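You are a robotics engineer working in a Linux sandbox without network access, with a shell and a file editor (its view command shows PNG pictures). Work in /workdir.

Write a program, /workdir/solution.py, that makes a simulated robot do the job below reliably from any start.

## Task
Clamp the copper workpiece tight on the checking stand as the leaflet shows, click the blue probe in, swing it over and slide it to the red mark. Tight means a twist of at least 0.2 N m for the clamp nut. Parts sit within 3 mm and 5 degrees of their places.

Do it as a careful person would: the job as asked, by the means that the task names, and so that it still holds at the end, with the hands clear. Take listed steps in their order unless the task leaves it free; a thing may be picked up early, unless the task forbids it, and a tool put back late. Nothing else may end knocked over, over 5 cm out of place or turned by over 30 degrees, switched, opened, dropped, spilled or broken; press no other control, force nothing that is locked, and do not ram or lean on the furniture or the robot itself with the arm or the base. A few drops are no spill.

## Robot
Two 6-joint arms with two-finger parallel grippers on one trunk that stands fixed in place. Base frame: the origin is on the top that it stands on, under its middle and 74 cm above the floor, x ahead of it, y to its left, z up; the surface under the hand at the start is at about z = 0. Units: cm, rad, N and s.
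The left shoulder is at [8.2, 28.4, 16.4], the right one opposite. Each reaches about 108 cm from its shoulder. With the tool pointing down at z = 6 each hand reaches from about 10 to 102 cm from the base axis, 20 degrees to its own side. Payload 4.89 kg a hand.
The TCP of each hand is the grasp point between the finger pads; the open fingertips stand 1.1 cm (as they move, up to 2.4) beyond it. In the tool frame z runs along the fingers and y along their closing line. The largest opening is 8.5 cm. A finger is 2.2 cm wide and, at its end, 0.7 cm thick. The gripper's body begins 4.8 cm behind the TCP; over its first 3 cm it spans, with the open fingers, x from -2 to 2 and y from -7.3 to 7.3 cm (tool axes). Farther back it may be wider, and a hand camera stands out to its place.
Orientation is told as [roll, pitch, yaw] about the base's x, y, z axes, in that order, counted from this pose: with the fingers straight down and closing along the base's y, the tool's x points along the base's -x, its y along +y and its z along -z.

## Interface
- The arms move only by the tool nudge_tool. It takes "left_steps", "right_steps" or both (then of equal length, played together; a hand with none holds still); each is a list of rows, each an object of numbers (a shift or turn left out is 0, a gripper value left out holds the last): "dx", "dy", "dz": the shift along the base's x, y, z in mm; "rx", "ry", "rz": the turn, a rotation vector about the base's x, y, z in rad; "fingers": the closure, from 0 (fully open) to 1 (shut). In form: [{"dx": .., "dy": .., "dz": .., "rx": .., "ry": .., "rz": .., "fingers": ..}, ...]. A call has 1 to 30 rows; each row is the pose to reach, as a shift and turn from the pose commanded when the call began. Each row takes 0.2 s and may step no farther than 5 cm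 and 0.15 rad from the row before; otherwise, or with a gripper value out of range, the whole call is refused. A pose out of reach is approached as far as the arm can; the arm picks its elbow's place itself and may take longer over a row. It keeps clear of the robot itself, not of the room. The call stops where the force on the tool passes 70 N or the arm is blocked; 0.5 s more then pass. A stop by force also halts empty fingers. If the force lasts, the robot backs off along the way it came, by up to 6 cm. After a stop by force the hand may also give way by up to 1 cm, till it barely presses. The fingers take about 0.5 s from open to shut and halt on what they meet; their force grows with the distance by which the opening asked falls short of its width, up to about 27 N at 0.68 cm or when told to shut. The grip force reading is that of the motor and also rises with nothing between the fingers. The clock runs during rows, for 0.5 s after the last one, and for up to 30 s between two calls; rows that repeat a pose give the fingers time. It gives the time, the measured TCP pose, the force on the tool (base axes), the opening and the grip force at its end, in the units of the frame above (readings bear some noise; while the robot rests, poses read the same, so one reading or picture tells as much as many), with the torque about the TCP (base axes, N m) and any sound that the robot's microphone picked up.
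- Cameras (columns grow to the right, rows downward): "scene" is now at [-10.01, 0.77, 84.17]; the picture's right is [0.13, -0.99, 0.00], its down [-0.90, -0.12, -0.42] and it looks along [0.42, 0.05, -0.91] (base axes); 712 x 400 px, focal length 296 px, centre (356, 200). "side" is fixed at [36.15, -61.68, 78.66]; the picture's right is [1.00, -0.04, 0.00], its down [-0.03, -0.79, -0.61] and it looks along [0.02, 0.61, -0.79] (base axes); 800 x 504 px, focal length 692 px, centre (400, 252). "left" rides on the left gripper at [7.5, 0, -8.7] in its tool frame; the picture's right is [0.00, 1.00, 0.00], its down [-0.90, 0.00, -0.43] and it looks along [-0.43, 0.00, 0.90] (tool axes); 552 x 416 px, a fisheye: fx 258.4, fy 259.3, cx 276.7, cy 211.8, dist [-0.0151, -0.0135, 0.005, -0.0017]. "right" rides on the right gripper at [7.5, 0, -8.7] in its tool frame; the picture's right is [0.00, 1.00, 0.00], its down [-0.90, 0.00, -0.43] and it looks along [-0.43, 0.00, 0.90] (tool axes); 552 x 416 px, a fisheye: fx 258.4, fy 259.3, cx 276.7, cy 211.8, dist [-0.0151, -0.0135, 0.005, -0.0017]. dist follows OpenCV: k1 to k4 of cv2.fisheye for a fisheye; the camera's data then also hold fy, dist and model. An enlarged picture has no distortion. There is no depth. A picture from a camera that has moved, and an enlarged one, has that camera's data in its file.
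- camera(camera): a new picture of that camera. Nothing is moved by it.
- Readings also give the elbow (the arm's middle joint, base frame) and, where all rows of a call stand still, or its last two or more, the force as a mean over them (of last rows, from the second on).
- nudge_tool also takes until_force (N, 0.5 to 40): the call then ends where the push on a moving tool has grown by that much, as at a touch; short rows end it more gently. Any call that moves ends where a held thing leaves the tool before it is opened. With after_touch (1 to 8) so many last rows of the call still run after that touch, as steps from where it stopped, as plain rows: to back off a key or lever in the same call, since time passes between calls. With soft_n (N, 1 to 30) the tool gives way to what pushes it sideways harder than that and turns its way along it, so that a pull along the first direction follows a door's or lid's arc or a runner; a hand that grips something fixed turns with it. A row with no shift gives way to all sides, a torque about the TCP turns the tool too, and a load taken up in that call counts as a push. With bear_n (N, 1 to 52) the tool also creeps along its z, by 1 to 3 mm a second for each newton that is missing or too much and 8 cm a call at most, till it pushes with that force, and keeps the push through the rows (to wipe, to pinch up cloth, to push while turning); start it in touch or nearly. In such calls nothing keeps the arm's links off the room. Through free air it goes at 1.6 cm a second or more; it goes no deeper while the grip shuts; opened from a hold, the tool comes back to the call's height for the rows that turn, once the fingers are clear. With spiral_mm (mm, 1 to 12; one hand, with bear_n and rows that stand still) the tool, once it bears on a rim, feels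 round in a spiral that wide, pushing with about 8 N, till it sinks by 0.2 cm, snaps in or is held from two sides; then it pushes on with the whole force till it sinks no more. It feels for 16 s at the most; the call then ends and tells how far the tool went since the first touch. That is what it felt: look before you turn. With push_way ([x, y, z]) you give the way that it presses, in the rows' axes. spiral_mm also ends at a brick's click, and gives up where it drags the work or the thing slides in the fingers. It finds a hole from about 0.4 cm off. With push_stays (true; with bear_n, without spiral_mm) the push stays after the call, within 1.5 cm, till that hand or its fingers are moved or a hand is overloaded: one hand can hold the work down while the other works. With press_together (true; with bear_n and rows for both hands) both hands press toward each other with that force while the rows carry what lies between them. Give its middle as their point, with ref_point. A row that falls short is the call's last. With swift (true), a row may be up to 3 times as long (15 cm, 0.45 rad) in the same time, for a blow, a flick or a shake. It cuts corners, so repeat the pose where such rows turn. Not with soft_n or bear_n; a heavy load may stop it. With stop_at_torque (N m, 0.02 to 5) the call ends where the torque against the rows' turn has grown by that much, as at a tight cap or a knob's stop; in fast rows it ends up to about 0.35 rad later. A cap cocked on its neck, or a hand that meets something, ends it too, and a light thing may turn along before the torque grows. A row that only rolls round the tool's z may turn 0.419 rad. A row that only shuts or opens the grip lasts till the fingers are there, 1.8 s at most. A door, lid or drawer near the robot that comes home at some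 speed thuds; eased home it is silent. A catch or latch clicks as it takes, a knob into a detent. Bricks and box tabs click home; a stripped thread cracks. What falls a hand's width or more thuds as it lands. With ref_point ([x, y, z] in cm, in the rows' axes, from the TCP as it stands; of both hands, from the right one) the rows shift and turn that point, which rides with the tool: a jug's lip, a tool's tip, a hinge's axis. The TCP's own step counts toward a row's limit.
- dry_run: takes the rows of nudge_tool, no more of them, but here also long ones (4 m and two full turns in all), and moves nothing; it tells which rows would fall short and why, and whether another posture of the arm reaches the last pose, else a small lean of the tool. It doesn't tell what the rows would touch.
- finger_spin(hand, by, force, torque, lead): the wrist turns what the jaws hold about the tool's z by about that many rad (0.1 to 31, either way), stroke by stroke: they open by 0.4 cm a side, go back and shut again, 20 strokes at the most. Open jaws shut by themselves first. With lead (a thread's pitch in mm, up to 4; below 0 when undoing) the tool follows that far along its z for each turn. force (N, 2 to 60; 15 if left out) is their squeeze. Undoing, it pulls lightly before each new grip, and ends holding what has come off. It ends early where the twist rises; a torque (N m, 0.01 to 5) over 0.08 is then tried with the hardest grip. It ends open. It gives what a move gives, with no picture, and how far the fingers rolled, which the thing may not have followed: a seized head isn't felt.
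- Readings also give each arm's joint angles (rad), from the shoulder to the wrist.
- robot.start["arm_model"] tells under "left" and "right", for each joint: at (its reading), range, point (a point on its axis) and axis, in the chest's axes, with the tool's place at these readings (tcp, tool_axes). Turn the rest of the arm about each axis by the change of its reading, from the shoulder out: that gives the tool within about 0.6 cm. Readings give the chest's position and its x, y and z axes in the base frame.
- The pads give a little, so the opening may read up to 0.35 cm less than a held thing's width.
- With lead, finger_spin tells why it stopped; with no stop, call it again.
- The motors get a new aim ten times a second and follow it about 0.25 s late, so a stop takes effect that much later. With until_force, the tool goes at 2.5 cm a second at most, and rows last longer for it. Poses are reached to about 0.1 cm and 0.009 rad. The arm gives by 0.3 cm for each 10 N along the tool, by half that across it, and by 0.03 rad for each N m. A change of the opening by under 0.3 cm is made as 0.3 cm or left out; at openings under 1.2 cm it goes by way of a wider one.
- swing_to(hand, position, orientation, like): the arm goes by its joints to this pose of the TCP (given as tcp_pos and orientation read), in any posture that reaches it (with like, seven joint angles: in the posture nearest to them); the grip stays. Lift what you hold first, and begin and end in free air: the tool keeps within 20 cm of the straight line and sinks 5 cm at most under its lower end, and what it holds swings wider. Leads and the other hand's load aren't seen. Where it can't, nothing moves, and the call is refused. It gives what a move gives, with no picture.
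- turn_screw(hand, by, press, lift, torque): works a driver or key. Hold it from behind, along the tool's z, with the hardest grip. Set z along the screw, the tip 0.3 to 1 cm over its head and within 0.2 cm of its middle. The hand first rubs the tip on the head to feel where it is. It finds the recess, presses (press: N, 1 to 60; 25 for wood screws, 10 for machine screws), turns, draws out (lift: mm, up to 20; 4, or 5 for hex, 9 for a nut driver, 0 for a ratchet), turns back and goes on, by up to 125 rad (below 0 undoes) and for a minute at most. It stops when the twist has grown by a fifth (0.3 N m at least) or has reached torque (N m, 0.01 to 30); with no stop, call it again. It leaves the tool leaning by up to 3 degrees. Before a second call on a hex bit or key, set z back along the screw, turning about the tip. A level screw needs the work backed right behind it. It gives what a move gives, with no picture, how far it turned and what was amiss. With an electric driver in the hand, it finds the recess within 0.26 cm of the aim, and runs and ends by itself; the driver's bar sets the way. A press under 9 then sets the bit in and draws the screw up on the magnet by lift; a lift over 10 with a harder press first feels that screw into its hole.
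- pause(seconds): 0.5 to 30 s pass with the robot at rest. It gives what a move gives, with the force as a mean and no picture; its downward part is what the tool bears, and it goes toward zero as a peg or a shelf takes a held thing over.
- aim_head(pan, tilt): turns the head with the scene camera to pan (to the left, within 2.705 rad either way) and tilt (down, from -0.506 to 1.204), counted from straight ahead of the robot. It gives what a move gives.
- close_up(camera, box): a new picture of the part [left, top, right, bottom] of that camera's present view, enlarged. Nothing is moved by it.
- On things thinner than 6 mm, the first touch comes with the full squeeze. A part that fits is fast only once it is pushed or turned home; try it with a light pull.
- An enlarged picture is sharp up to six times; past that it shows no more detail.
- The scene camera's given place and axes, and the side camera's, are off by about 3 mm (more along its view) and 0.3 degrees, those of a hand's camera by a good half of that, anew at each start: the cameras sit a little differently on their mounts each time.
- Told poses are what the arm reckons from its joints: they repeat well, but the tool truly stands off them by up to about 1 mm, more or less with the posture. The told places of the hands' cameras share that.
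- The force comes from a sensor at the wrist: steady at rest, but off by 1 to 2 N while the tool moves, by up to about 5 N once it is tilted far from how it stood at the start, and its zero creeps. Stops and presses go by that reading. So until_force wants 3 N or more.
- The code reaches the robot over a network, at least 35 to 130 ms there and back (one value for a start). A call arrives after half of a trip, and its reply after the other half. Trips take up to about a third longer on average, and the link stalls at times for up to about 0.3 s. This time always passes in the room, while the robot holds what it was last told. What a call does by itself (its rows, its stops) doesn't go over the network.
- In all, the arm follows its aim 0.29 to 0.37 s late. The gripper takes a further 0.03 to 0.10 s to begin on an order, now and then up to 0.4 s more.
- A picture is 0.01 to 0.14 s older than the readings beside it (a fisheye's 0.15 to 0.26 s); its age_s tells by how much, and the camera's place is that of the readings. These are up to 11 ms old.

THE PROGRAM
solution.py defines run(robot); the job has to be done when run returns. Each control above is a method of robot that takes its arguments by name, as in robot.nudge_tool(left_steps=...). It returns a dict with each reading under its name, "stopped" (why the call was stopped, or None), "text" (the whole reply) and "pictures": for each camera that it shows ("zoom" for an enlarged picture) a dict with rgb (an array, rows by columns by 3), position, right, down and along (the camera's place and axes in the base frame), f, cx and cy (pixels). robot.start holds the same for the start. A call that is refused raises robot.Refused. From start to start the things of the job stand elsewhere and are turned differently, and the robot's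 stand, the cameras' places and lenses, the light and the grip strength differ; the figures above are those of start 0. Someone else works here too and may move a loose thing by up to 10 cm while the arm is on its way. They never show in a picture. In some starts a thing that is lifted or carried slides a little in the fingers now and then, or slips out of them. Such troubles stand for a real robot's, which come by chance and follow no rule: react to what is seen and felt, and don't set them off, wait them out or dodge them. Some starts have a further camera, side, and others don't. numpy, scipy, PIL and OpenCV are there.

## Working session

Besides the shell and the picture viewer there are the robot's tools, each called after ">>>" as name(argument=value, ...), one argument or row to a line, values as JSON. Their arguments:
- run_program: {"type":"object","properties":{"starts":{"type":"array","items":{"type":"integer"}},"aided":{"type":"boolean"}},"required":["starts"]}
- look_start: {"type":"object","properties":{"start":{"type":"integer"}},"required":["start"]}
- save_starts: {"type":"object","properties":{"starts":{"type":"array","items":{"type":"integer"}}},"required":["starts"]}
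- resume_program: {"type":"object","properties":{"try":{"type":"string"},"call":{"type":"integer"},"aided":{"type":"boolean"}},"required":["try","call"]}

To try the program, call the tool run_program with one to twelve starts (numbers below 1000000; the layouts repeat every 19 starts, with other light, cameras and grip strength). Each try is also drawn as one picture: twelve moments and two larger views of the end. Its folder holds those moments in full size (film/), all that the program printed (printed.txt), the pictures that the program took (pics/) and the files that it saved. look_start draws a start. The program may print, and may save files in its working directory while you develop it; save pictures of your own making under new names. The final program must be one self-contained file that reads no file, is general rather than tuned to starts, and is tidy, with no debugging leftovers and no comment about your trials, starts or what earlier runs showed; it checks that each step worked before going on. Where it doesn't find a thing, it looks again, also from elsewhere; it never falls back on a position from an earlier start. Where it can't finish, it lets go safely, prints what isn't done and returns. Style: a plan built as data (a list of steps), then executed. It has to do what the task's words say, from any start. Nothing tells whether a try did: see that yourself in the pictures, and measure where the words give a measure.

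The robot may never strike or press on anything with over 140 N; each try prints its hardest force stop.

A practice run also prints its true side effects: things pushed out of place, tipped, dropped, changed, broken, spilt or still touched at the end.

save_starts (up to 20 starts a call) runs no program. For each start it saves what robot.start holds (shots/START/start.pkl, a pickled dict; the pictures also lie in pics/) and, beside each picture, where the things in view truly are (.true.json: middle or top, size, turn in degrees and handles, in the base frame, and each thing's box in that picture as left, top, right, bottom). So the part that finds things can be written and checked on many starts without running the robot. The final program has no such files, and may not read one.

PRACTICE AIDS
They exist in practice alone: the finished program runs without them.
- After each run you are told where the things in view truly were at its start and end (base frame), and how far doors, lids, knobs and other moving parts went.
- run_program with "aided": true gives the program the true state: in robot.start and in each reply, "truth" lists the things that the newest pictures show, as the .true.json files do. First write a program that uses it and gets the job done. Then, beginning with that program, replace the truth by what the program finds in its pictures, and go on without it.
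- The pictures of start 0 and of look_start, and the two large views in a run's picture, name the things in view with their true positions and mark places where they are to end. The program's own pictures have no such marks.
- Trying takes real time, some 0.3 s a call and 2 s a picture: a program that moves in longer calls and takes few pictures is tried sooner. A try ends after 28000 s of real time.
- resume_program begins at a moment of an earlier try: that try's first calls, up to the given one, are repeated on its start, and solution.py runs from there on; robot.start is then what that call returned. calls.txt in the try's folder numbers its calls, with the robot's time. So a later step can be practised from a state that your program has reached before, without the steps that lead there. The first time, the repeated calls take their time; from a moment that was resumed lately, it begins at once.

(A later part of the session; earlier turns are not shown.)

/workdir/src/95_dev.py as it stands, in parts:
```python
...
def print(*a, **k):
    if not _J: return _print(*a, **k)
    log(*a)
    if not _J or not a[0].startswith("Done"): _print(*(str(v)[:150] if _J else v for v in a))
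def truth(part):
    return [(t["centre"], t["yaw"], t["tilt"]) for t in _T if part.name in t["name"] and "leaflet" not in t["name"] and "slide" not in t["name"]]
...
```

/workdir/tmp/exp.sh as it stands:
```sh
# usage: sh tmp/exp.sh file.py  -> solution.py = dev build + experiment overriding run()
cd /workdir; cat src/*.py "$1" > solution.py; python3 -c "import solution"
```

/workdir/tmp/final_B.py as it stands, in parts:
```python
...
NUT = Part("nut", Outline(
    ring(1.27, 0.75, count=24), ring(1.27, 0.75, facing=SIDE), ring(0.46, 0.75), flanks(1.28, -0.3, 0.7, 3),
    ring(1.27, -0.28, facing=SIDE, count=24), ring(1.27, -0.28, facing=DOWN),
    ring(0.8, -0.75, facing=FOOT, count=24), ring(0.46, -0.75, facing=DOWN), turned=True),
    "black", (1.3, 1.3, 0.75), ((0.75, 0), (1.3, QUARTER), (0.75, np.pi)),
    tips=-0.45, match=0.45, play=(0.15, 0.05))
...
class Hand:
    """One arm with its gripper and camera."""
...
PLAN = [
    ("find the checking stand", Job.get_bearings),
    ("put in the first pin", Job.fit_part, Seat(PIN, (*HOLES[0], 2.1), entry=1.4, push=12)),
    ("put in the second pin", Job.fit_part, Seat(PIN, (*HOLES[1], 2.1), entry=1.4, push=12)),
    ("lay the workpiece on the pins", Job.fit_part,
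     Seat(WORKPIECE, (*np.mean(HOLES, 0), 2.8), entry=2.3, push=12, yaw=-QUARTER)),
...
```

>>> run_program(
  starts=[620,621,622,623,624,625,626,627,628,629,630,631],
)

```text
start 620: the program ran to its end; ended at 978 s after 404 calls; force stops 0; side effects: none; picture: runs/069_start620/film.png
truly, at the start (base frame, cm): locating pin middle [30.4, 18.8, 1.5], turned -64.0 degrees; locating pin middle [36.9, 9.6, 1.5], turned 30.0 degrees; copper test workpiece middle [25.5, -3.1, 0.8], turned -86.0 degrees; clamp washer middle [44.5, 10.5, 2.1], turned -90.0 degrees; clamp nut middle [17.8, 17.4, 0.8], turned -172.0 degrees; gauging probe middle [27.0, -23.0, 6.6], turned -90.0 degrees; swing arm middle [42.3, -15.3, 8.0], turned to 80.0 degrees (shut 0.0, open 80.0); probe slide middle [40.9, -16.8, 7.9], slid to 0.0 (shut 0.0, open 4.2); probe leaflet middle [58.6, -1.0, 13.3], turned -86.0 degrees; notebook middle [60.0, 35.0, 0.7], turned -84.0 degrees
truly, at the end (base frame, cm): locating pin middle [33.0, -0.7, 2.1], turned -158.0 degrees; locating pin middle [33.0, -10.3, 2.1], turned 30.0 degrees; copper test workpiece middle [33.0, -5.6, 2.8], turned -90.0 degrees; clamp washer middle [33.0, -3.9, 3.4], turned -174.0 degrees; clamp nut middle [33.0, -3.9, 4.3], turned 13.0 degrees; gauging probe middle [33.0, -7.7, 9.8], turned -163.0 degrees; swing arm middle [37.6, -10.1, 8.0], turned to 0.1 degrees (shut 0.0, open 80.0); probe slide middle [33.0, -9.1, 7.9], slid to 2.75 (shut 0.0, open 4.2); probe leaflet middle [58.6, -1.0, 13.3], turned -86.0 degrees
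truly, parts that move: swing arm turns from 0 (shut) to 80 (open) degrees: 80 at the start, -0 to 80 on the way, 0.1 at the end; probe slide slides from 0 (shut) to 42 (open) mm: 0 at the start, 0 to 27.5 on the way, 27.5 at the end
Done: find the checking stand.
Done: put in the first pin.
Setback while trying to put in the second pin: the left hand was stopped on its way: stopped in row 7 (left hand): the held thing left the tool; the commanded pose is now the measured one.
Done: put in the second pin.
Done: lay the workpiece on the pins.
Done: put the washer on the stud.
Done: screw the nut on.
Done: tighten the nut.
Done: put the probe in its socket.
Done: see that the probe has clicked in.
Done: swing the probe over.
Done: slide the probe to the red mark.
Done: see that the probe is still in.
Done: clear the hands.
The job is done.

start 621: the program ran to its end; ended at 1066 s after 489 calls; force stops 0; side effects: none; picture: runs/069_start621/film.png
truly, at the start (base frame, cm): locating pin middle [23.3, -18.2, 1.5], turned 140.0 degrees; locating pin middle [37.7, -3.1, 1.5], turned 153.0 degrees; copper test workpiece middle [33.5, 23.0, 0.8], turned -12.0 degrees; clamp washer middle [34.5, 15.5, 2.1], turned -90.0 degrees; clamp nut middle [24.4, 32.9, 0.8], turned 78.0 degrees; gauging probe middle [17.0, -18.0, 6.6], turned -90.0 degrees; probe leaflet middle [52.5, -0.2, 13.3], turned -91.0 degrees; swing arm middle [32.3, -10.3, 8.0], turned to 80.0 degrees (shut 0.0, open 80.0); probe slide middle [30.9, -11.8, 7.9], slid to 0.0 (shut 0.0, open 4.2); notebook middle [50.0, 40.0, 0.7], turned -84.0 degrees
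truly, at the end (base frame, cm): locating pin middle [23.0, -5.3, 2.1], turned 142.0 degrees; locating pin middle [23.0, 4.3, 2.1], turned 35.0 degrees; copper test workpiece middle [23.0, -0.4, 2.8], turned -90.0 degrees; clamp washer middle [23.0, 1.1, 3.4], turned -150.0 degrees; clamp nut middle [23.0, 1.1, 4.3], turned -89.0 degrees; gauging probe middle [23.0, -2.7, 9.8], turned -170.0 degrees; probe leaflet middle [52.5, -0.2, 13.3], turned -91.0 degrees
truly, parts that move: swing arm turns from 0 (shut) to 80 (open) degrees: 80 at the start, -0 to 80 on the way, 0.1 at the end; probe slide slides from 0 (shut) to 42 (open) mm: 0 at the start, 0 to 29.2 on the way, 28.4 at the end
Done: find the checking stand.
Done: put in the first pin.
Done: put in the second pin.
Done: lay the workpiece on the pins.
Done: put the washer on the stud.
Done: screw the nut on.
Done: tighten the nut.
Done: put the probe in its socket.
Done: see that the probe has clicked in.
Done: swing the probe over.
Done: slide the probe to the red mark.
Done: see that the probe is still in.
Done: clear the hands.
The job is done.

start 622: the program ran to its end; ended at 1284 s after 409 calls; force stops 0; side effects: none; picture: runs/069_start622/film.png
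truly, at the start (base frame, cm): locating pin middle [24.7, 9.5, 1.5], turned -21.0 degrees; locating pin middle [38.6, 10.6, 1.5], turned -158.0 degrees; copper test workpiece middle [17.8, -9.5, 0.8], turned -158.0 degrees; clamp washer middle [44.5, 10.5, 2.1], turned -90.0 degrees; clamp nut middle [28.0, 0.4, 0.8], turned -37.0 degrees; gauging probe middle [27.0, -23.0, 6.6], turned -90.0 degrees; swing arm middle [42.3, -15.3, 8.0], turned to 80.0 degrees (shut 0.0, open 80.0); probe slide middle [40.9, -16.8, 7.9], slid to 0.0 (shut 0.0, open 4.2); probe leaflet middle [60.6, 3.2, 13.3], turned -93.0 degrees; notebook middle [60.0, 35.0, 0.7], turned -84.0 degrees
truly, at the end (base frame, cm): locating pin middle [33.0, -10.3, 2.1], turned -19.0 degrees; locating pin middle [33.0, -0.7, 2.1], turned 132.0 degrees; copper test workpiece middle [33.0, -5.4, 2.8], turned -90.0 degrees; clamp washer middle [33.0, -3.9, 3.4], turned -173.0 degrees; clamp nut middle [33.0, -3.9, 4.3], turned 111.0 degrees; gauging probe middle [33.0, -7.7, 9.8], turned -170.0 degrees; swing arm middle [37.6, -10.1, 8.0], turned to 0.1 degrees (shut 0.0, open 80.0); probe slide middle [33.0, -9.1, 7.9], slid to 2.79 (shut 0.0, open 4.2); probe leaflet middle [60.6, 3.2, 13.3], turned -93.0 degrees
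truly, parts that move: swing arm turns from 0 (shut) to 80 (open) degrees: 80 at the start, -0 to 80 on the way, 0.1 at the end; probe slide slides from 0 (shut) to 42 (open) mm: 0 at the start, 0 to 27.9 on the way, 27.9 at the end
Done: find the checking stand.
Done: put in the first pin.
Done: put in the second pin.
Done: lay the workpiece on the pins.
Done: put the washer on the stud.
Done: screw the nut on.
Done: tighten the nut.
Done: put the probe in its socket.
Done: see that the probe has clicked in.
Done: swing the probe over.
Done: slide the probe to the red mark.
Done: see that the probe is still in.
Done: clear the hands.
The job is done.

start 623: the program ran to its end; ended at 1200 s after 392 calls; force stops 0; side effects: none; picture: runs/069_start623/film.png
truly, at the start (base frame, cm): locating pin middle [47.0, 18.1, 1.5], turned 130.0 degrees; locating pin middle [24.4, 17.7, 1.5], turned -65.0 degrees; copper test workpiece middle [16.1, 2.7, 0.8], turned 145.0 degrees; clamp washer middle [39.5, 5.5, 2.1], turned -90.0 degrees; clamp nut middle [38.1, 0.5, 0.8], turned 117.0 degrees; gauging probe middle [22.0, -28.0, 6.6], turned -90.0 degrees; notebook middle [55.0, 30.0, 0.7], turned -84.0 degrees; probe leaflet middle [56.9, -11.0, 13.3], turned -90.0 degrees; swing arm middle [37.3, -20.3, 8.0], turned to 80.0 degrees (shut 0.0, open 80.0); probe slide middle [35.9, -21.8, 7.9], slid to 0.0 (shut 0.0, open 4.2)
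truly, at the end (base frame, cm): locating pin middle [28.0, -15.3, 2.1], turned 127.0 degrees; locating pin middle [28.0, -5.7, 2.1], turned -134.0 degrees; copper test workpiece middle [28.0, -10.4, 2.8], turned -90.0 degrees; clamp washer middle [28.0, -8.9, 3.4], turned -152.0 degrees; clamp nut middle [28.0, -8.9, 4.3], turned -60.0 degrees; gauging probe middle [27.9, -12.7, 9.8], turned -170.0 degrees; probe leaflet middle [56.9, -11.0, 13.3], turned -90.0 degrees; swing arm middle [32.6, -15.1, 8.0], turned to 0.1 degrees (shut 0.0, open 80.0); probe slide middle [27.9, -14.1, 7.9], slid to 2.87 (shut 0.0, open 4.2); notebook middle [55.0, 30.0, 0.7], turned -84.0 degrees
truly, parts that move: swing arm turns from 0 (shut) to 80 (open) degrees: 80 at the start, -0 to 80 on the way, 0.1 at the end; probe slide slides from 0 (shut) to 42 (open) mm: 0 at the start, 0 to 28.7 on the way, 28.7 at the end
Done: find the checking stand.
Done: put in the first pin.
Done: put in the second pin.
Done: lay the workpiece on the pins.
Done: put the washer on the stud.
Done: screw the nut on.
Done: tighten the nut.
Done: put the probe in its socket.
Done: see that the probe has clicked in.
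Done: swing the probe over.
Done: slide the probe to the red mark.
Done: see that the probe is still in.
Done: clear the hands.
The job is done.

start 624: the program ran to its end; ended at 821 s after 364 calls; force stops 0; side effects: none; picture: runs/069_start624/film.png
truly, at the start (base frame, cm): locating pin middle [21.8, 13.9, 1.5], turned -20.0 degrees; locating pin middle [49.5, -6.5, 1.5], turned 167.0 degrees; copper test workpiece middle [12.1, 13.4, 0.8], turned -29.0 degrees; clamp washer middle [44.5, 10.5, 2.1], turned -90.0 degrees; clamp nut middle [44.5, 19.1, 0.8], turned 22.0 degrees; gauging probe middle [27.0, -23.0, 6.6], turned -90.0 degrees; probe leaflet middle [61.9, -8.9, 13.3], turned -91.0 degrees; swing arm middle [42.3, -15.3, 8.0], turned to 80.0 degrees (shut 0.0, open 80.0); probe slide middle [40.9, -16.8, 7.9], slid to 0.0 (shut 0.0, open 4.2); notebook middle [60.0, 35.0, 0.7], turned -84.0 degrees
truly, at the end (base frame, cm): locating pin middle [33.0, -10.3, 2.1], turned -16.0 degrees; locating pin middle [33.0, -0.7, 2.1], turned -124.0 degrees; copper test workpiece middle [33.0, -5.4, 2.8], turned -90.0 degrees; clamp washer middle [33.0, -3.9, 3.4], turned -152.0 degrees; clamp nut middle [33.0, -3.9, 4.3], turned 163.0 degrees; gauging probe middle [33.0, -7.7, 9.8], turned -170.0 degrees; swing arm middle [37.6, -10.1, 8.0], turned to 0.1 degrees (shut 0.0, open 80.0); probe leaflet middle [61.9, -8.9, 13.3], turned -91.0 degrees; probe slide middle [33.0, -9.1, 7.9], slid to 2.77 (shut 0.0, open 4.2)
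truly, parts that move: swing arm turns from 0 (shut) to 80 (open) degrees: 80 at the start, -0 to 80 on the way, 0.1 at the end; probe slide slides from 0 (shut) to 42 (open) mm: 0 at the start, 0 to 27.7 on the way, 27.7 at the end
Done: find the checking stand.
Done: put in the first pin.
Done: put in the second pin.
Done: lay the workpiece on the pins.
Done: put the washer on the stud.
Done: screw the nut on.
Done: tighten the nut.
Done: put the probe in its socket.
Done: see that the probe has clicked in.
Done: swing the probe over.
Done: slide the probe to the red mark.
Done: see that the probe is still in.
Done: clear the hands.
The job is done.

start 625: the program ran to its end; ended at 748 s after 348 calls; force stops 0; side effects: none; picture: runs/069_start625/film.png
truly, at the start (base frame, cm): locating pin middle [27.0, -8.4, 1.5], turned -107.0 degrees; locating pin middle [38.7, 12.3, 1.5], turned 9.0 degrees; copper test workpiece middle [19.0, -2.1, 0.8], turned -94.0 degrees; clamp washer middle [44.5, 10.5, 2.1], turned -90.0 degrees; clamp nut middle [31.7, 7.3, 0.8], turned 102.0 degrees; gauging probe middle [27.0, -23.0, 6.6], turned -90.0 degrees; probe slide middle [40.9, -16.8, 7.9], slid to 0.0 (shut 0.0, open 4.2); swing arm middle [42.3, -15.3, 8.0], turned to 80.0 degrees (shut 0.0, open 80.0); probe leaflet middle [60.6, -3.1, 13.3], turned -90.0 degrees; notebook middle [60.0, 35.0, 0.7], turned -84.0 degrees; scrap tray middle [36.0, -45.8, 1.5], turned -90.0 degrees; clogged element middle [41.0, -57.0, 2.8], turned -90.0 degrees; new element middle [31.0, -57.0, 2.8], turned -90.0 degrees
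truly, at the end (base frame, cm): locating pin middle [33.0, -10.3, 2.1], turned -106.0 degrees; locating pin middle [33.0, -0.7, 2.1], turned -60.0 degrees; copper test workpiece middle [33.0, -5.4, 2.8], turned -90.0 degrees; clamp washer middle [33.0, -3.9, 3.4], turned -149.0 degrees; clamp nut middle [33.0, -3.9, 4.3], turned -72.0 degrees; gauging probe middle [33.0, -7.7, 9.8], turned -170.0 degrees; swing arm middle [37.6, -10.1, 8.0], turned to 0.1 degrees (shut 0.0, open 80.0); probe slide middle [33.0, -9.1, 7.9], slid to 2.81 (shut 0.0, open 4.2); probe leaflet middle [60.6, -3.1, 13.3], turned -90.0 degrees
truly, parts that move: probe slide slides from 0 (shut) to 42 (open) mm: 0 at the start, 0 to 28.1 on the way, 28.1 at the end; swing arm turns from 0 (shut) to 80 (open) degrees: 80 at the start, -0 to 80 on the way, 0.1 at the end
Done: find the checking stand.
Done: put in the first pin.
Done: put in the second pin.
Done: lay the workpiece on the pins.
Done: put the washer on the stud.
Done: screw the nut on.
Done: tighten the nut.
Done: put the probe in its socket.
Done: see that the probe has clicked in.
Done: swing the probe over.
Done: slide the probe to the red mark.
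Done: see that the probe is still in.
Done: clear the hands.
The job is done.

start 626: the program ran to its end; ended at 1244 s after 427 calls; force stops 0; side effects: none; picture: runs/069_start626/film.png
truly, at the start (base frame, cm): locating pin middle [42.8, 19.0, 1.5], turned -2.0 degrees; locating pin middle [13.8, -17.8, 1.5], turned -48.0 degrees; copper test workpiece middle [9.1, 17.5, 0.8], turned 87.0 degrees; clamp washer middle [39.5, 5.5, 2.1], turned -90.0 degrees; clamp nut middle [19.1, -5.3, 0.8], turned 45.0 degrees; gauging probe middle [22.0, -28.0, 6.6], turned -90.0 degrees; probe leaflet middle [56.4, -3.3, 13.3], turned -91.0 degrees; swing arm middle [37.3, -20.3, 8.0], turned to 80.0 degrees (shut 0.0, open 80.0); probe slide middle [35.9, -21.8, 7.9], slid to 0.0 (shut 0.0, open 4.2); notebook middle [55.0, 30.0, 0.7], turned -84.0 degrees
truly, at the end (base frame, cm): locating pin middle [28.0, -5.7, 2.1], turned -65.0 degrees; locating pin middle [28.0, -15.3, 2.1], turned -41.0 degrees; copper test workpiece middle [27.9, -10.5, 2.8], turned -90.0 degrees; clamp washer middle [28.0, -8.9, 3.4], turned -139.0 degrees; clamp nut middle [28.0, -8.9, 4.3], turned -120.0 degrees; gauging probe middle [28.0, -12.7, 9.8], turned -170.0 degrees; swing arm middle [32.6, -15.1, 8.0], turned to 0.1 degrees (shut 0.0, open 80.0); probe slide middle [28.0, -14.1, 7.9], slid to 2.77 (shut 0.0, open 4.2); probe leaflet middle [56.4, -3.3, 13.3], turned -91.0 degrees; notebook middle [55.0, 30.0, 0.7], turned -84.0 degrees
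truly, parts that move: swing arm turns from 0 (shut) to 80 (open) degrees: 80 at the start, -0 to 80 on the way, 0.1 at the end; probe slide slides from 0 (shut) to 42 (open) mm: 0 at the start, 0 to 27.7 on the way, 27.7 at the end
Done: find the checking stand.
Done: put in the first pin.
Done: put in the second pin.
Done: lay the workpiece on the pins.
Done: put the washer on the stud.
Done: screw the nut on.
Done: tighten the nut.
Done: put the probe in its socket.
Done: see that the probe has clicked in.
Done: swing the probe over.
Done: slide the probe to the red mark.
Done: see that the probe is still in.
Done: clear the hands.
The job is done.

start 627: the program ran to its end; ended at 890 s after 392 calls; force stops 0; side effects: none; picture: runs/069_start627/film.png
truly, at the start (base frame, cm): locating pin middle [25.7, 2.0, 1.5], turned 126.0 degrees; locating pin middle [15.8, -13.4, 1.5], turned -63.0 degrees; copper test workpiece middle [22.8, -8.9, 0.8], turned -103.0 degrees; clamp washer middle [44.5, 10.5, 2.1], turned -90.0 degrees; clamp nut middle [24.5, 27.4, 0.8], turned -8.0 degrees; gauging probe middle [27.0, -23.0, 6.6], turned -90.0 degrees; swing arm middle [42.3, -15.3, 8.0], turned to 80.0 degrees (shut 0.0, open 80.0); probe leaflet middle [57.9, -9.2, 13.3], turned -90.0 degrees; probe slide middle [40.9, -16.8, 7.9], slid to 0.0 (shut 0.0, open 4.2); notebook middle [60.0, 35.0, 0.7], turned -84.0 degrees
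truly, at the end (base frame, cm): locating pin middle [33.0, -10.3, 2.1], turned 123.0 degrees; locating pin middle [33.0, -0.7, 2.1], turned 9.0 degrees; copper test workpiece middle [33.0, -5.5, 2.8], turned -90.0 degrees; clamp washer middle [33.0, -3.9, 3.4], turned -172.0 degrees; clamp nut middle [33.0, -3.9, 4.3], turned -162.0 degrees; gauging probe middle [33.0, -7.7, 9.8], turned -170.0 degrees; probe leaflet middle [57.9, -9.2, 13.3], turned -90.0 degrees; swing arm middle [37.6, -10.1, 8.0], turned to 0.1 degrees (shut 0.0, open 80.0); probe slide middle [33.0, -9.1, 7.9], slid to 2.8 (shut 0.0, open 4.2)
truly, parts that move: swing arm turns from 0 (shut) to 80 (open) degrees: 80 at the start, -0 to 80 on the way, 0.1 at the end; probe slide slides from 0 (shut) to 42 (open) mm: 0 at the start, 0 to 28 on the way, 28 at the end
Done: find the checking stand.
Done: put in the first pin.
Done: put in the second pin.
Done: lay the workpiece on the pins.
Done: put the washer on the stud.
Done: screw the nut on.
Done: tighten the nut.
Done: put the probe in its socket.
Done: see that the probe has clicked in.
Done: swing the probe over.
Done: slide the probe to the red mark.
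Done: see that the probe is still in.
Done: clear the hands.
The job is done.

start 628: the program ran to its end; ended at 837 s after 354 calls; force stops 0; side effects: none; picture: runs/069_start628/film.png
truly, at the start (base frame, cm): locating pin middle [15.1, -9.7, 1.5], turned 178.0 degrees; locating pin middle [22.9, -2.1, 1.5], turned -150.0 degrees; copper test workpiece middle [17.3, 6.2, 0.8], turned -111.0 degrees; clamp washer middle [44.5, 5.5, 2.1], turned -90.0 degrees; clamp nut middle [36.4, 17.6, 0.8], turned -95.0 degrees; gauging probe middle [27.0, -28.0, 6.6], turned -90.0 degrees; swing arm middle [42.3, -20.3, 8.0], turned to 80.0 degrees (shut 0.0, open 80.0); notebook middle [60.0, 30.0, 0.7], turned -84.0 degrees; probe leaflet middle [60.6, -5.5, 13.3], turned -88.0 degrees; probe slide middle [40.9, -21.8, 7.9], slid to 0.0 (shut 0.0, open 4.2)
truly, at the end (base frame, cm): locating pin middle [33.0, -15.3, 2.1], turned 175.0 degrees; locating pin middle [33.0, -5.7, 2.1], turned 144.0 degrees; copper test workpiece middle [32.9, -10.5, 2.8], turned -90.0 degrees; clamp washer middle [33.0, -8.9, 3.4], turned -138.0 degrees; clamp nut middle [33.0, -8.9, 4.3], turned 109.0 degrees; gauging probe middle [33.0, -12.8, 9.8], turned -169.0 degrees; swing arm middle [37.6, -15.1, 8.0], turned to 0.4 degrees (shut 0.0, open 80.0); probe slide middle [33.0, -14.1, 7.9], slid to 2.78 (shut 0.0, open 4.2); probe leaflet middle [60.6, -5.5, 13.3], turned -88.0 degrees
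truly, parts that move: swing arm turns from 0 (shut) to 80 (open) degrees: 80 at the start, -0 to 80 on the way, 0.4 at the end; probe slide slides from 0 (shut) to 42 (open) mm: 0 at the start, 0 to 27.8 on the way, 27.8 at the end
Done: find the checking stand.
Done: put in the first pin.
Done: put in the second pin.
Done: lay the workpiece on the pins.
Done: put the washer on the stud.
Done: screw the nut on.
Done: tighten the nut.
Done: put the probe in its socket.
Done: see that the probe has clicked in.
Done: swing the probe over.
Done: slide the probe to the red mark.
Done: see that the probe is still in.
Done: clear the hands.
The job is done.

start 629: the program ran to its end; ended at 871 s after 441 calls; force stops 0; side effects: none; picture: runs/069_start629/film.png
truly, at the start (base frame, cm): locating pin middle [20.2, -3.2, 1.5], turned 68.0 degrees; locating pin middle [29.3, -16.7, 1.5], turned 95.0 degrees; copper test workpiece middle [18.5, 14.2, 0.8], turned -24.0 degrees; clamp washer middle [44.5, 10.5, 2.1], turned -90.0 degrees; clamp nut middle [48.1, 20.5, 0.8], turned -152.0 degrees; gauging probe middle [27.0, -23.0, 6.6], turned -90.0 degrees; probe leaflet middle [57.9, -11.9, 13.3], turned -88.0 degrees; swing arm middle [42.3, -15.3, 8.0], turned to 80.0 degrees (shut 0.0, open 80.0); probe slide middle [40.9, -16.8, 7.9], slid to 0.0 (shut 0.0, open 4.2); notebook middle [60.0, 35.0, 0.7], turned -84.0 degrees
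truly, at the end (base frame, cm): locating pin middle [33.0, -10.3, 2.1], turned 69.0 degrees; locating pin middle [33.0, -0.7, 2.1], turned 153.0 degrees; copper test workpiece middle [33.0, -5.5, 2.8], turned -90.0 degrees; clamp washer middle [33.0, -3.8, 3.4], turned -172.0 degrees; clamp nut middle [33.0, -3.9, 4.3], turned 34.0 degrees; gauging probe middle [33.0, -7.7, 9.8], turned -170.0 degrees; probe leaflet middle [57.9, -11.9, 13.3], turned -88.0 degrees; swing arm middle [37.6, -10.1, 8.0], turned to 0.1 degrees (shut 0.0, open 80.0); probe slide middle [33.0, -9.1, 7.9], slid to 2.82 (shut 0.0, open 4.2)
truly, parts that move: swing arm turns from 0 (shut) to 80 (open) degrees: 80 at the start, -0 to 80 on the way, 0.1 at the end; probe slide slides from 0 (shut) to 42 (open) mm: 0 at the start, 0 to 28.2 on the way, 28.2 at the end
Done: find the checking stand.
Done: put in the first pin.
Done: put in the second pin.
Setback while trying to lay the workpiece on the pins: the fingers did not get round the workpiece.
Done: lay the workpiece on the pins.
Done: put the washer on the stud.
Done: screw the nut on.
Done: tighten the nut.
Done: put the probe in its socket.
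Done: see that the probe has clicked in.
Done: swing the probe over.
Done: slide the probe to the red mark.
Done: see that the probe is still in.
Done: clear the hands.
The job is done.

start 630: the program ran to its end; ended at 787 s after 365 calls; force stops 0; side effects: none; picture: runs/069_start630/film.png
truly, at the start (base frame, cm): locating pin middle [35.7, 9.6, 1.5], turned -165.0 degrees; locating pin middle [20.5, -13.6, 1.5], turned -37.0 degrees; copper test workpiece middle [33.5, 27.7, 0.8], turned -6.0 degrees; clamp washer middle [44.5, 10.5, 2.1], turned -90.0 degrees; clamp nut middle [23.7, 3.5, 0.8], turned -105.0 degrees; gauging probe middle [27.0, -23.0, 6.6], turned -90.0 degrees; swing arm middle [42.3, -15.3, 8.0], turned to 80.0 degrees (shut 0.0, open 80.0); probe slide middle [40.9, -16.8, 7.9], slid to 0.0 (shut 0.0, open 4.2); probe leaflet middle [59.5, -5.9, 13.3], turned -91.0 degrees; notebook middle [60.0, 35.0, 0.7], turned -84.0 degrees
truly, at the end (base frame, cm): locating pin middle [33.0, -0.7, 2.1], turned 124.0 degrees; locating pin middle [33.0, -10.3, 2.1], turned -34.0 degrees; copper test workpiece middle [33.0, -5.4, 2.8], turned -90.0 degrees; clamp washer middle [33.0, -3.8, 3.4], turned -141.0 degrees; clamp nut middle [33.0, -3.9, 4.3], turned 90.0 degrees; gauging probe middle [33.0, -7.7, 9.8], turned -170.0 degrees; swing arm middle [37.6, -10.1, 8.0], turned to 0.1 degrees (shut 0.0, open 80.0); probe leaflet middle [59.5, -5.9, 13.3], turned -91.0 degrees; probe slide middle [33.0, -9.1, 7.9], slid to 2.77 (shut 0.0, open 4.2)
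truly, parts that move: swing arm turns from 0 (shut) to 80 (open) degrees: 80 at the start, -0 to 80 on the way, 0.1 at the end; probe slide slides from 0 (shut) to 42 (open) mm: 0 at the start, 0 to 27.7 on the way, 27.7 at the end
Done: find the checking stand.
Done: put in the first pin.
Done: put in the second pin.
Done: lay the workpiece on the pins.
Done: put the washer on the stud.
Done: screw the nut on.
Done: tighten the nut.
Done: put the probe in its socket.
Done: see that the probe has clicked in.
Done: swing the probe over.
Done: slide the probe to the red mark.
Done: see that the probe is still in.
Done: clear the hands.
The job is done.

start 631: the program ran to its end; ended at 751 s after 345 calls; force stops 0; side effects: none; picture: runs/069_start631/film.png
truly, at the start (base frame, cm): locating pin middle [26.1, -9.7, 1.5], turned 64.0 degrees; locating pin middle [41.1, 7.8, 1.5], turned -87.0 degrees; copper test workpiece middle [12.3, 8.2, 0.8], turned 45.0 degrees; clamp washer middle [44.5, 10.5, 2.1], turned -90.0 degrees; clamp nut middle [21.0, 1.5, 0.8], turned 89.0 degrees; gauging probe middle [27.0, -23.0, 6.6], turned -90.0 degrees; probe leaflet middle [60.4, -14.8, 13.3], turned -96.0 degrees; swing arm middle [42.3, -15.3, 8.0], turned to 80.0 degrees (shut 0.0, open 80.0); probe slide middle [40.9, -16.8, 7.9], slid to 0.0 (shut 0.0, open 4.2); notebook middle [60.0, 35.0, 0.7], turned -84.0 degrees
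truly, at the end (base frame, cm): locating pin middle [33.0, -10.3, 2.1], turned 63.0 degrees; locating pin middle [33.0, -0.7, 2.1], turned 169.0 degrees; copper test workpiece middle [32.9, -5.5, 2.8], turned -90.0 degrees; clamp washer middle [32.9, -3.9, 3.4], turned -149.0 degrees; clamp nut middle [33.0, -3.9, 4.3], turned -75.0 degrees; gauging probe middle [33.0, -7.7, 9.8], turned -170.0 degrees; probe leaflet middle [60.4, -14.8, 13.3], turned -96.0 degrees; swing arm middle [37.6, -10.1, 8.0], turned to 0.0 degrees (shut 0.0, open 80.0); probe slide middle [33.0, -9.1, 7.9], slid to 2.81 (shut 0.0, open 4.2)
truly, parts that move: swing arm turns from 0 (shut) to 80 (open) degrees: 80 at the start, -0 to 80 on the way, 0 at the end; probe slide slides from 0 (shut) to 42 (open) mm: 0 at the start, 0 to 28.1 on the way, 28.1 at the end
Done: find the checking stand.
Done: put in the first pin.
Done: put in the second pin.
Done: lay the workpiece on the pins.
Done: put the washer on the stud.
Done: screw the nut on.
Done: tighten the nut.
Done: put the probe in its socket.
Done: see that the probe has clicked in.
Done: swing the probe over.
Done: slide the probe to the red mark.
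Done: see that the probe is still in.
Done: clear the hands.
The job is done.
```

```bash
cd /workdir; python3 - <<'E'
import glob,collections
for r in sorted(glob.glob('runs/06[89]_*')):
    L=[l.split() for l in open(r+'/calls.txt')]
    t=0; by=collections.Counter(); big=[]; prev=''
    for l in L:
        d=float(l[1])-t; t=float(l[1]); by[l[3]]+=d
        if l[3]=='finger_spin': big.append(round(d))
        elif d>14: big.append(f'{l[0]}:{l[3][:5]}{d:.0f}')
    print(r[5:],round(t),{k:round(v) for k,v in by.items() if v>20},big)
E
```

```text
068_start608 853 {'nudge_tool': 464, 'pause': 65, 'dry_run': 59, 'finger_spin': 259} ['62:dry_r27', 43, 50, 62, 30, 19, 20, 20, 16]
068_start609 789 {'nudge_tool': 433, 'pause': 59, 'dry_run': 53, 'finger_spin': 239} ['62:dry_r26', 42, 50, 71, 19, 19, 20, 18]
068_start610 810 {'nudge_tool': 449, 'pause': 62, 'dry_run': 38, 'finger_spin': 256} [40, 49, 70, 28, 18, 20, 18, 13]
068_start611 741 {'nudge_tool': 400, 'pause': 59, 'dry_run': 39, 'finger_spin': 237} [49, 42, 67, 19, 21, 27, 13]
068_start612 865 {'nudge_tool': 433, 'pause': 62, 'dry_run': 54, 'finger_spin': 308} ['62:dry_r23', 50, 42, 60, 55, 27, 20, 20, 20, 14]
068_start613 832 {'nudge_tool': 460, 'pause': 68, 'dry_run': 49, 'finger_spin': 246} [41, 48, 59, 28, 19, 20, 19, 13]
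068_start614 936 {'nudge_tool': 538, 'pause': 73, 'dry_run': 88, 'finger_spin': 229} ['62:dry_r23', '141:dry_r30', 52, 42, 61, 19, 21, 20, 14]
068_start615 1402 {'nudge_tool': 824, 'pause': 109, 'dry_run': 194, 'finger_spin': 256} ['62:dry_r16', '167:dry_r16', '227:dry_r15', '267:dry_r15', '302:dry_r15', '337:dry_r16', 51, 42, 61, 32, 19, 19, 20, 13]
068_start616 732 {'nudge_tool': 391, 'pause': 59, 'dry_run': 42, 'finger_spin': 236} [50, 41, 75, 9, 19, 29, 12]
068_start617 737 {'nudge_tool': 410, 'pause': 58, 'dry_run': 40, 'finger_spin': 226} [50, 51, 50, 19, 19, 22, 13]
068_start618 750 {'nudge_tool': 408, 'pause': 59, 'dry_run': 50, 'finger_spin': 228} ['62:dry_r22', 50, 48, 57, 20, 20, 19, 13]
068_start619 842 {'nudge_tool': 468, 'pause': 67, 'dry_run': 44, 'finger_spin': 253} [42, 50, 61, 28, 20, 20, 19, 14]
069_start620 978 {'nudge_tool': 467, 'pause': 66, 'dry_run': 87, 'finger_spin': 350} ['61:dry_r30', '136:dry_r22', 50, 42, 71, 76, 27, 20, 20, 30, 13]
069_start621 1066 {'nudge_tool': 578, 'pause': 74, 'dry_run': 95, 'finger_spin': 312} ['61:dry_r30', '154:dry_r21', 41, 49, 60, 55, 28, 20, 20, 19, 20]
069_start622 1284 {'nudge_tool': 487, 'pause': 67, 'dry_run': 49, 'finger_spin': 671} ['62:dry_r16', 50, 42, 60, 75, 54, 62, 52, 59, 58, 61, 19, 19, 21, 41]
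069_start623 1200 {'nudge_tool': 433, 'pause': 62, 'dry_run': 45, 'finger_spin': 654} ['62:dry_r16', 49, 50, 53, 54, 64, 65, 70, 59, 63, 50, 20, 18, 27, 13]
069_start624 821 {'nudge_tool': 423, 'pause': 58, 'dry_run': 60, 'finger_spin': 275} ['62:dry_r30', 52, 42, 73, 36, 20, 20, 20, 13]
069_start625 748 {'nudge_tool': 390, 'pause': 60, 'dry_run': 45, 'finger_spin': 248} ['62:dry_r15', 51, 41, 56, 28, 19, 39, 13]
069_start626 1244 {'nudge_tool': 494, 'pause': 69, 'dry_run': 52, 'finger_spin': 621} [50, 40, 60, 52, 57, 50, 60, 62, 60, 60, 10, 18, 26, 14]
069_start627 890 {'nudge_tool': 477, 'pause': 69, 'dry_run': 67, 'finger_spin': 268} ['62:dry_r30', '208:nudge19', 41, 51, 66, 29, 31, 37, 13]
069_start628 837 {'nudge_tool': 434, 'pause': 64, 'dry_run': 48, 'finger_spin': 281} [43, 50, 72, 42, 20, 21, 20, 14]
069_start629 871 {'nudge_tool': 518, 'pause': 70, 'dry_run': 55, 'finger_spin': 222} [42, 50, 59, 19, 20, 19, 14]
069_start630 787 {'nudge_tool': 445, 'pause': 63, 'dry_run': 46, 'finger_spin': 224} ['62:dry_r15', 51, 42, 58, 19, 19, 21, 13]
069_start631 751 {'nudge_tool': 405, 'pause': 61, 'dry_run': 60, 'finger_spin': 217} ['61:dry_r30', 50, 41, 57, 18, 20, 19, 13]
```

```bash
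cd /workdir; cat > tmp/x_nut.py <<'E'


del PLAN[7:12]
_spin = Hand.spin
def spin(self, angle, squeeze, torque):
    self.robot.camera(camera=self.name); before = truth(NUT)
    out = _spin(self, angle, squeeze, torque)
    self.robot.camera(camera=self.name)
    log("NUT", angle, squeeze, torque, out, before, truth(NUT))
    return out
Hand.spin = spin
E
sh tmp/exp.sh tmp/x_nut.py
```

```text
(no output)
```

>>> run_program(
  starts=[622,623,626],
  aided=true,
)

```text
start 622: the program ran to its end; ended at 662 s after 301 calls; force stops 0; side effects: none; picture: runs/070_start622/film.png
truly, at the start (base frame, cm): locating pin middle [24.7, 9.5, 1.5], turned -21.0 degrees; locating pin middle [38.6, 10.6, 1.5], turned -158.0 degrees; copper test workpiece middle [17.8, -9.5, 0.8], turned -158.0 degrees; clamp washer middle [44.5, 10.5, 2.1], turned -90.0 degrees; clamp nut middle [28.0, 0.4, 0.8], turned -37.0 degrees; gauging probe middle [27.0, -23.0, 6.6], turned -90.0 degrees; swing arm middle [42.3, -15.3, 8.0], turned to 80.0 degrees (shut 0.0, open 80.0); probe slide middle [40.9, -16.8, 7.9], slid to 0.0 (shut 0.0, open 4.2); probe leaflet middle [60.6, 3.2, 13.3], turned -93.0 degrees; notebook middle [60.0, 35.0, 0.7], turned -84.0 degrees
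truly, at the end (base frame, cm): locating pin middle [33.0, -10.3, 2.1], turned -21.0 degrees; locating pin middle [33.0, -0.7, 2.1], turned 132.0 degrees; copper test workpiece middle [33.0, -5.5, 2.8], turned -90.0 degrees; clamp washer middle [33.0, -3.9, 3.4], turned -171.0 degrees; clamp nut middle [33.0, -3.9, 4.3], turned 115.0 degrees; gauging probe middle [27.0, -23.0, 6.6], turned -90.0 degrees; probe slide middle [40.9, -16.8, 7.9], slid to 0.0 (shut 0.0, open 4.2); swing arm middle [42.3, -15.3, 8.0], turned to 80.0 degrees (shut 0.0, open 80.0); probe leaflet middle [60.6, 3.2, 13.3], turned -93.0 degrees
truly, parts that move: swing arm turns from 0 (shut) to 80 (open) degrees: 80 at the start, 80 to 80 on the way, 80 at the end; probe slide slides from 0 (shut) to 42 (open) mm: 0 at the start, 0 to 0 on the way, 0 at the end
The job is done.

start 623: the program ran to its end; ended at 779 s after 378 calls; force stops 0; side effects: none; picture: runs/070_start623/film.png
truly, at the start (base frame, cm): locating pin middle [47.0, 18.1, 1.5], turned 130.0 degrees; locating pin middle [24.4, 17.7, 1.5], turned -65.0 degrees; copper test workpiece middle [16.1, 2.7, 0.8], turned 145.0 degrees; clamp washer middle [39.5, 5.5, 2.1], turned -90.0 degrees; clamp nut middle [38.1, 0.5, 0.8], turned 117.0 degrees; gauging probe middle [22.0, -28.0, 6.6], turned -90.0 degrees; notebook middle [55.0, 30.0, 0.7], turned -84.0 degrees; probe leaflet middle [56.9, -11.0, 13.3], turned -90.0 degrees; swing arm middle [37.3, -20.3, 8.0], turned to 80.0 degrees (shut 0.0, open 80.0); probe slide middle [35.9, -21.8, 7.9], slid to 0.0 (shut 0.0, open 4.2)
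truly, at the end (base frame, cm): locating pin middle [28.0, -15.3, 2.1], turned 127.0 degrees; locating pin middle [28.0, -5.7, 2.1], turned 139.0 degrees; copper test workpiece middle [28.0, -10.4, 2.8], turned -90.0 degrees; clamp washer middle [28.0, -8.9, 3.4], turned -150.0 degrees; clamp nut middle [28.0, -8.9, 4.3], turned -56.0 degrees; gauging probe middle [22.0, -28.0, 6.6], turned -90.0 degrees; swing arm middle [37.3, -20.3, 8.0], turned to 80.0 degrees (shut 0.0, open 80.0); probe slide middle [35.9, -21.8, 7.9], slid to 0.0 (shut 0.0, open 4.2); probe leaflet middle [56.9, -11.0, 13.3], turned -90.0 degrees; notebook middle [55.0, 30.0, 0.7], turned -84.0 degrees
truly, parts that move: swing arm turns from 0 (shut) to 80 (open) degrees: 80 at the start, 80 to 80 on the way, 80 at the end; probe slide slides from 0 (shut) to 42 (open) mm: 0 at the start, 0 to 0 on the way, 0 at the end
Setback while trying to put in the second pin: the left hand was stopped on its way: stopped in row 11 (left hand): the held thing left the tool; the 
The job is done.

start 626: the program ran to its end; ended at 938 s after 467 calls; force stops 0; side effects: none; picture: runs/070_start626/film.png
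truly, at the start (base frame, cm): locating pin middle [42.8, 19.0, 1.5], turned -2.0 degrees; locating pin middle [13.8, -17.8, 1.5], turned -48.0 degrees; copper test workpiece middle [9.1, 17.5, 0.8], turned 87.0 degrees; clamp washer middle [39.5, 5.5, 2.1], turned -90.0 degrees; clamp nut middle [19.1, -5.3, 0.8], turned 45.0 degrees; gauging probe middle [22.0, -28.0, 6.6], turned -90.0 degrees; probe leaflet middle [56.4, -3.3, 13.3], turned -91.0 degrees; swing arm middle [37.3, -20.3, 8.0], turned to 80.0 degrees (shut 0.0, open 80.0); probe slide middle [35.9, -21.8, 7.9], slid to 0.0 (shut 0.0, open 4.2); notebook middle [55.0, 30.0, 0.7], turned -84.0 degrees
truly, at the end (base frame, cm): locating pin middle [28.0, -5.7, 2.1], turned -70.0 degrees; locating pin middle [28.0, -15.3, 2.1], turned -49.0 degrees; copper test workpiece middle [27.9, -10.5, 2.8], turned -90.0 degrees; clamp washer middle [27.9, -8.9, 3.4], turned -137.0 degrees; clamp nut middle [28.0, -8.9, 4.3], turned -100.0 degrees; gauging probe middle [22.0, -28.0, 6.6], turned -90.0 degrees; swing arm middle [37.3, -20.3, 8.0], turned to 80.0 degrees (shut 0.0, open 80.0); probe slide middle [35.9, -21.8, 7.9], slid to 0.0 (shut 0.0, open 4.2); probe leaflet middle [56.4, -3.3, 13.3], turned -91.0 degrees; notebook middle [55.0, 30.0, 0.7], turned -84.0 degrees
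truly, parts that move: swing arm turns from 0 (shut) to 80 (open) degrees: 80 at the start, 80 to 80 on the way, 80 at the end; probe slide slides from 0 (shut) to 42 (open) mm: 0 at the start, 0 to 0 on the way, 0 at the end
Setback while trying to lay the workpiece on the pins: the fingers did not get round the workpiece.
Setback while trying to lay the workpiece on the pins: the workpiece has slipped in the fingers.
Setback while trying to lay the workpiece on the pins: the fingers did not get round the workpiece.
The job is done.
```

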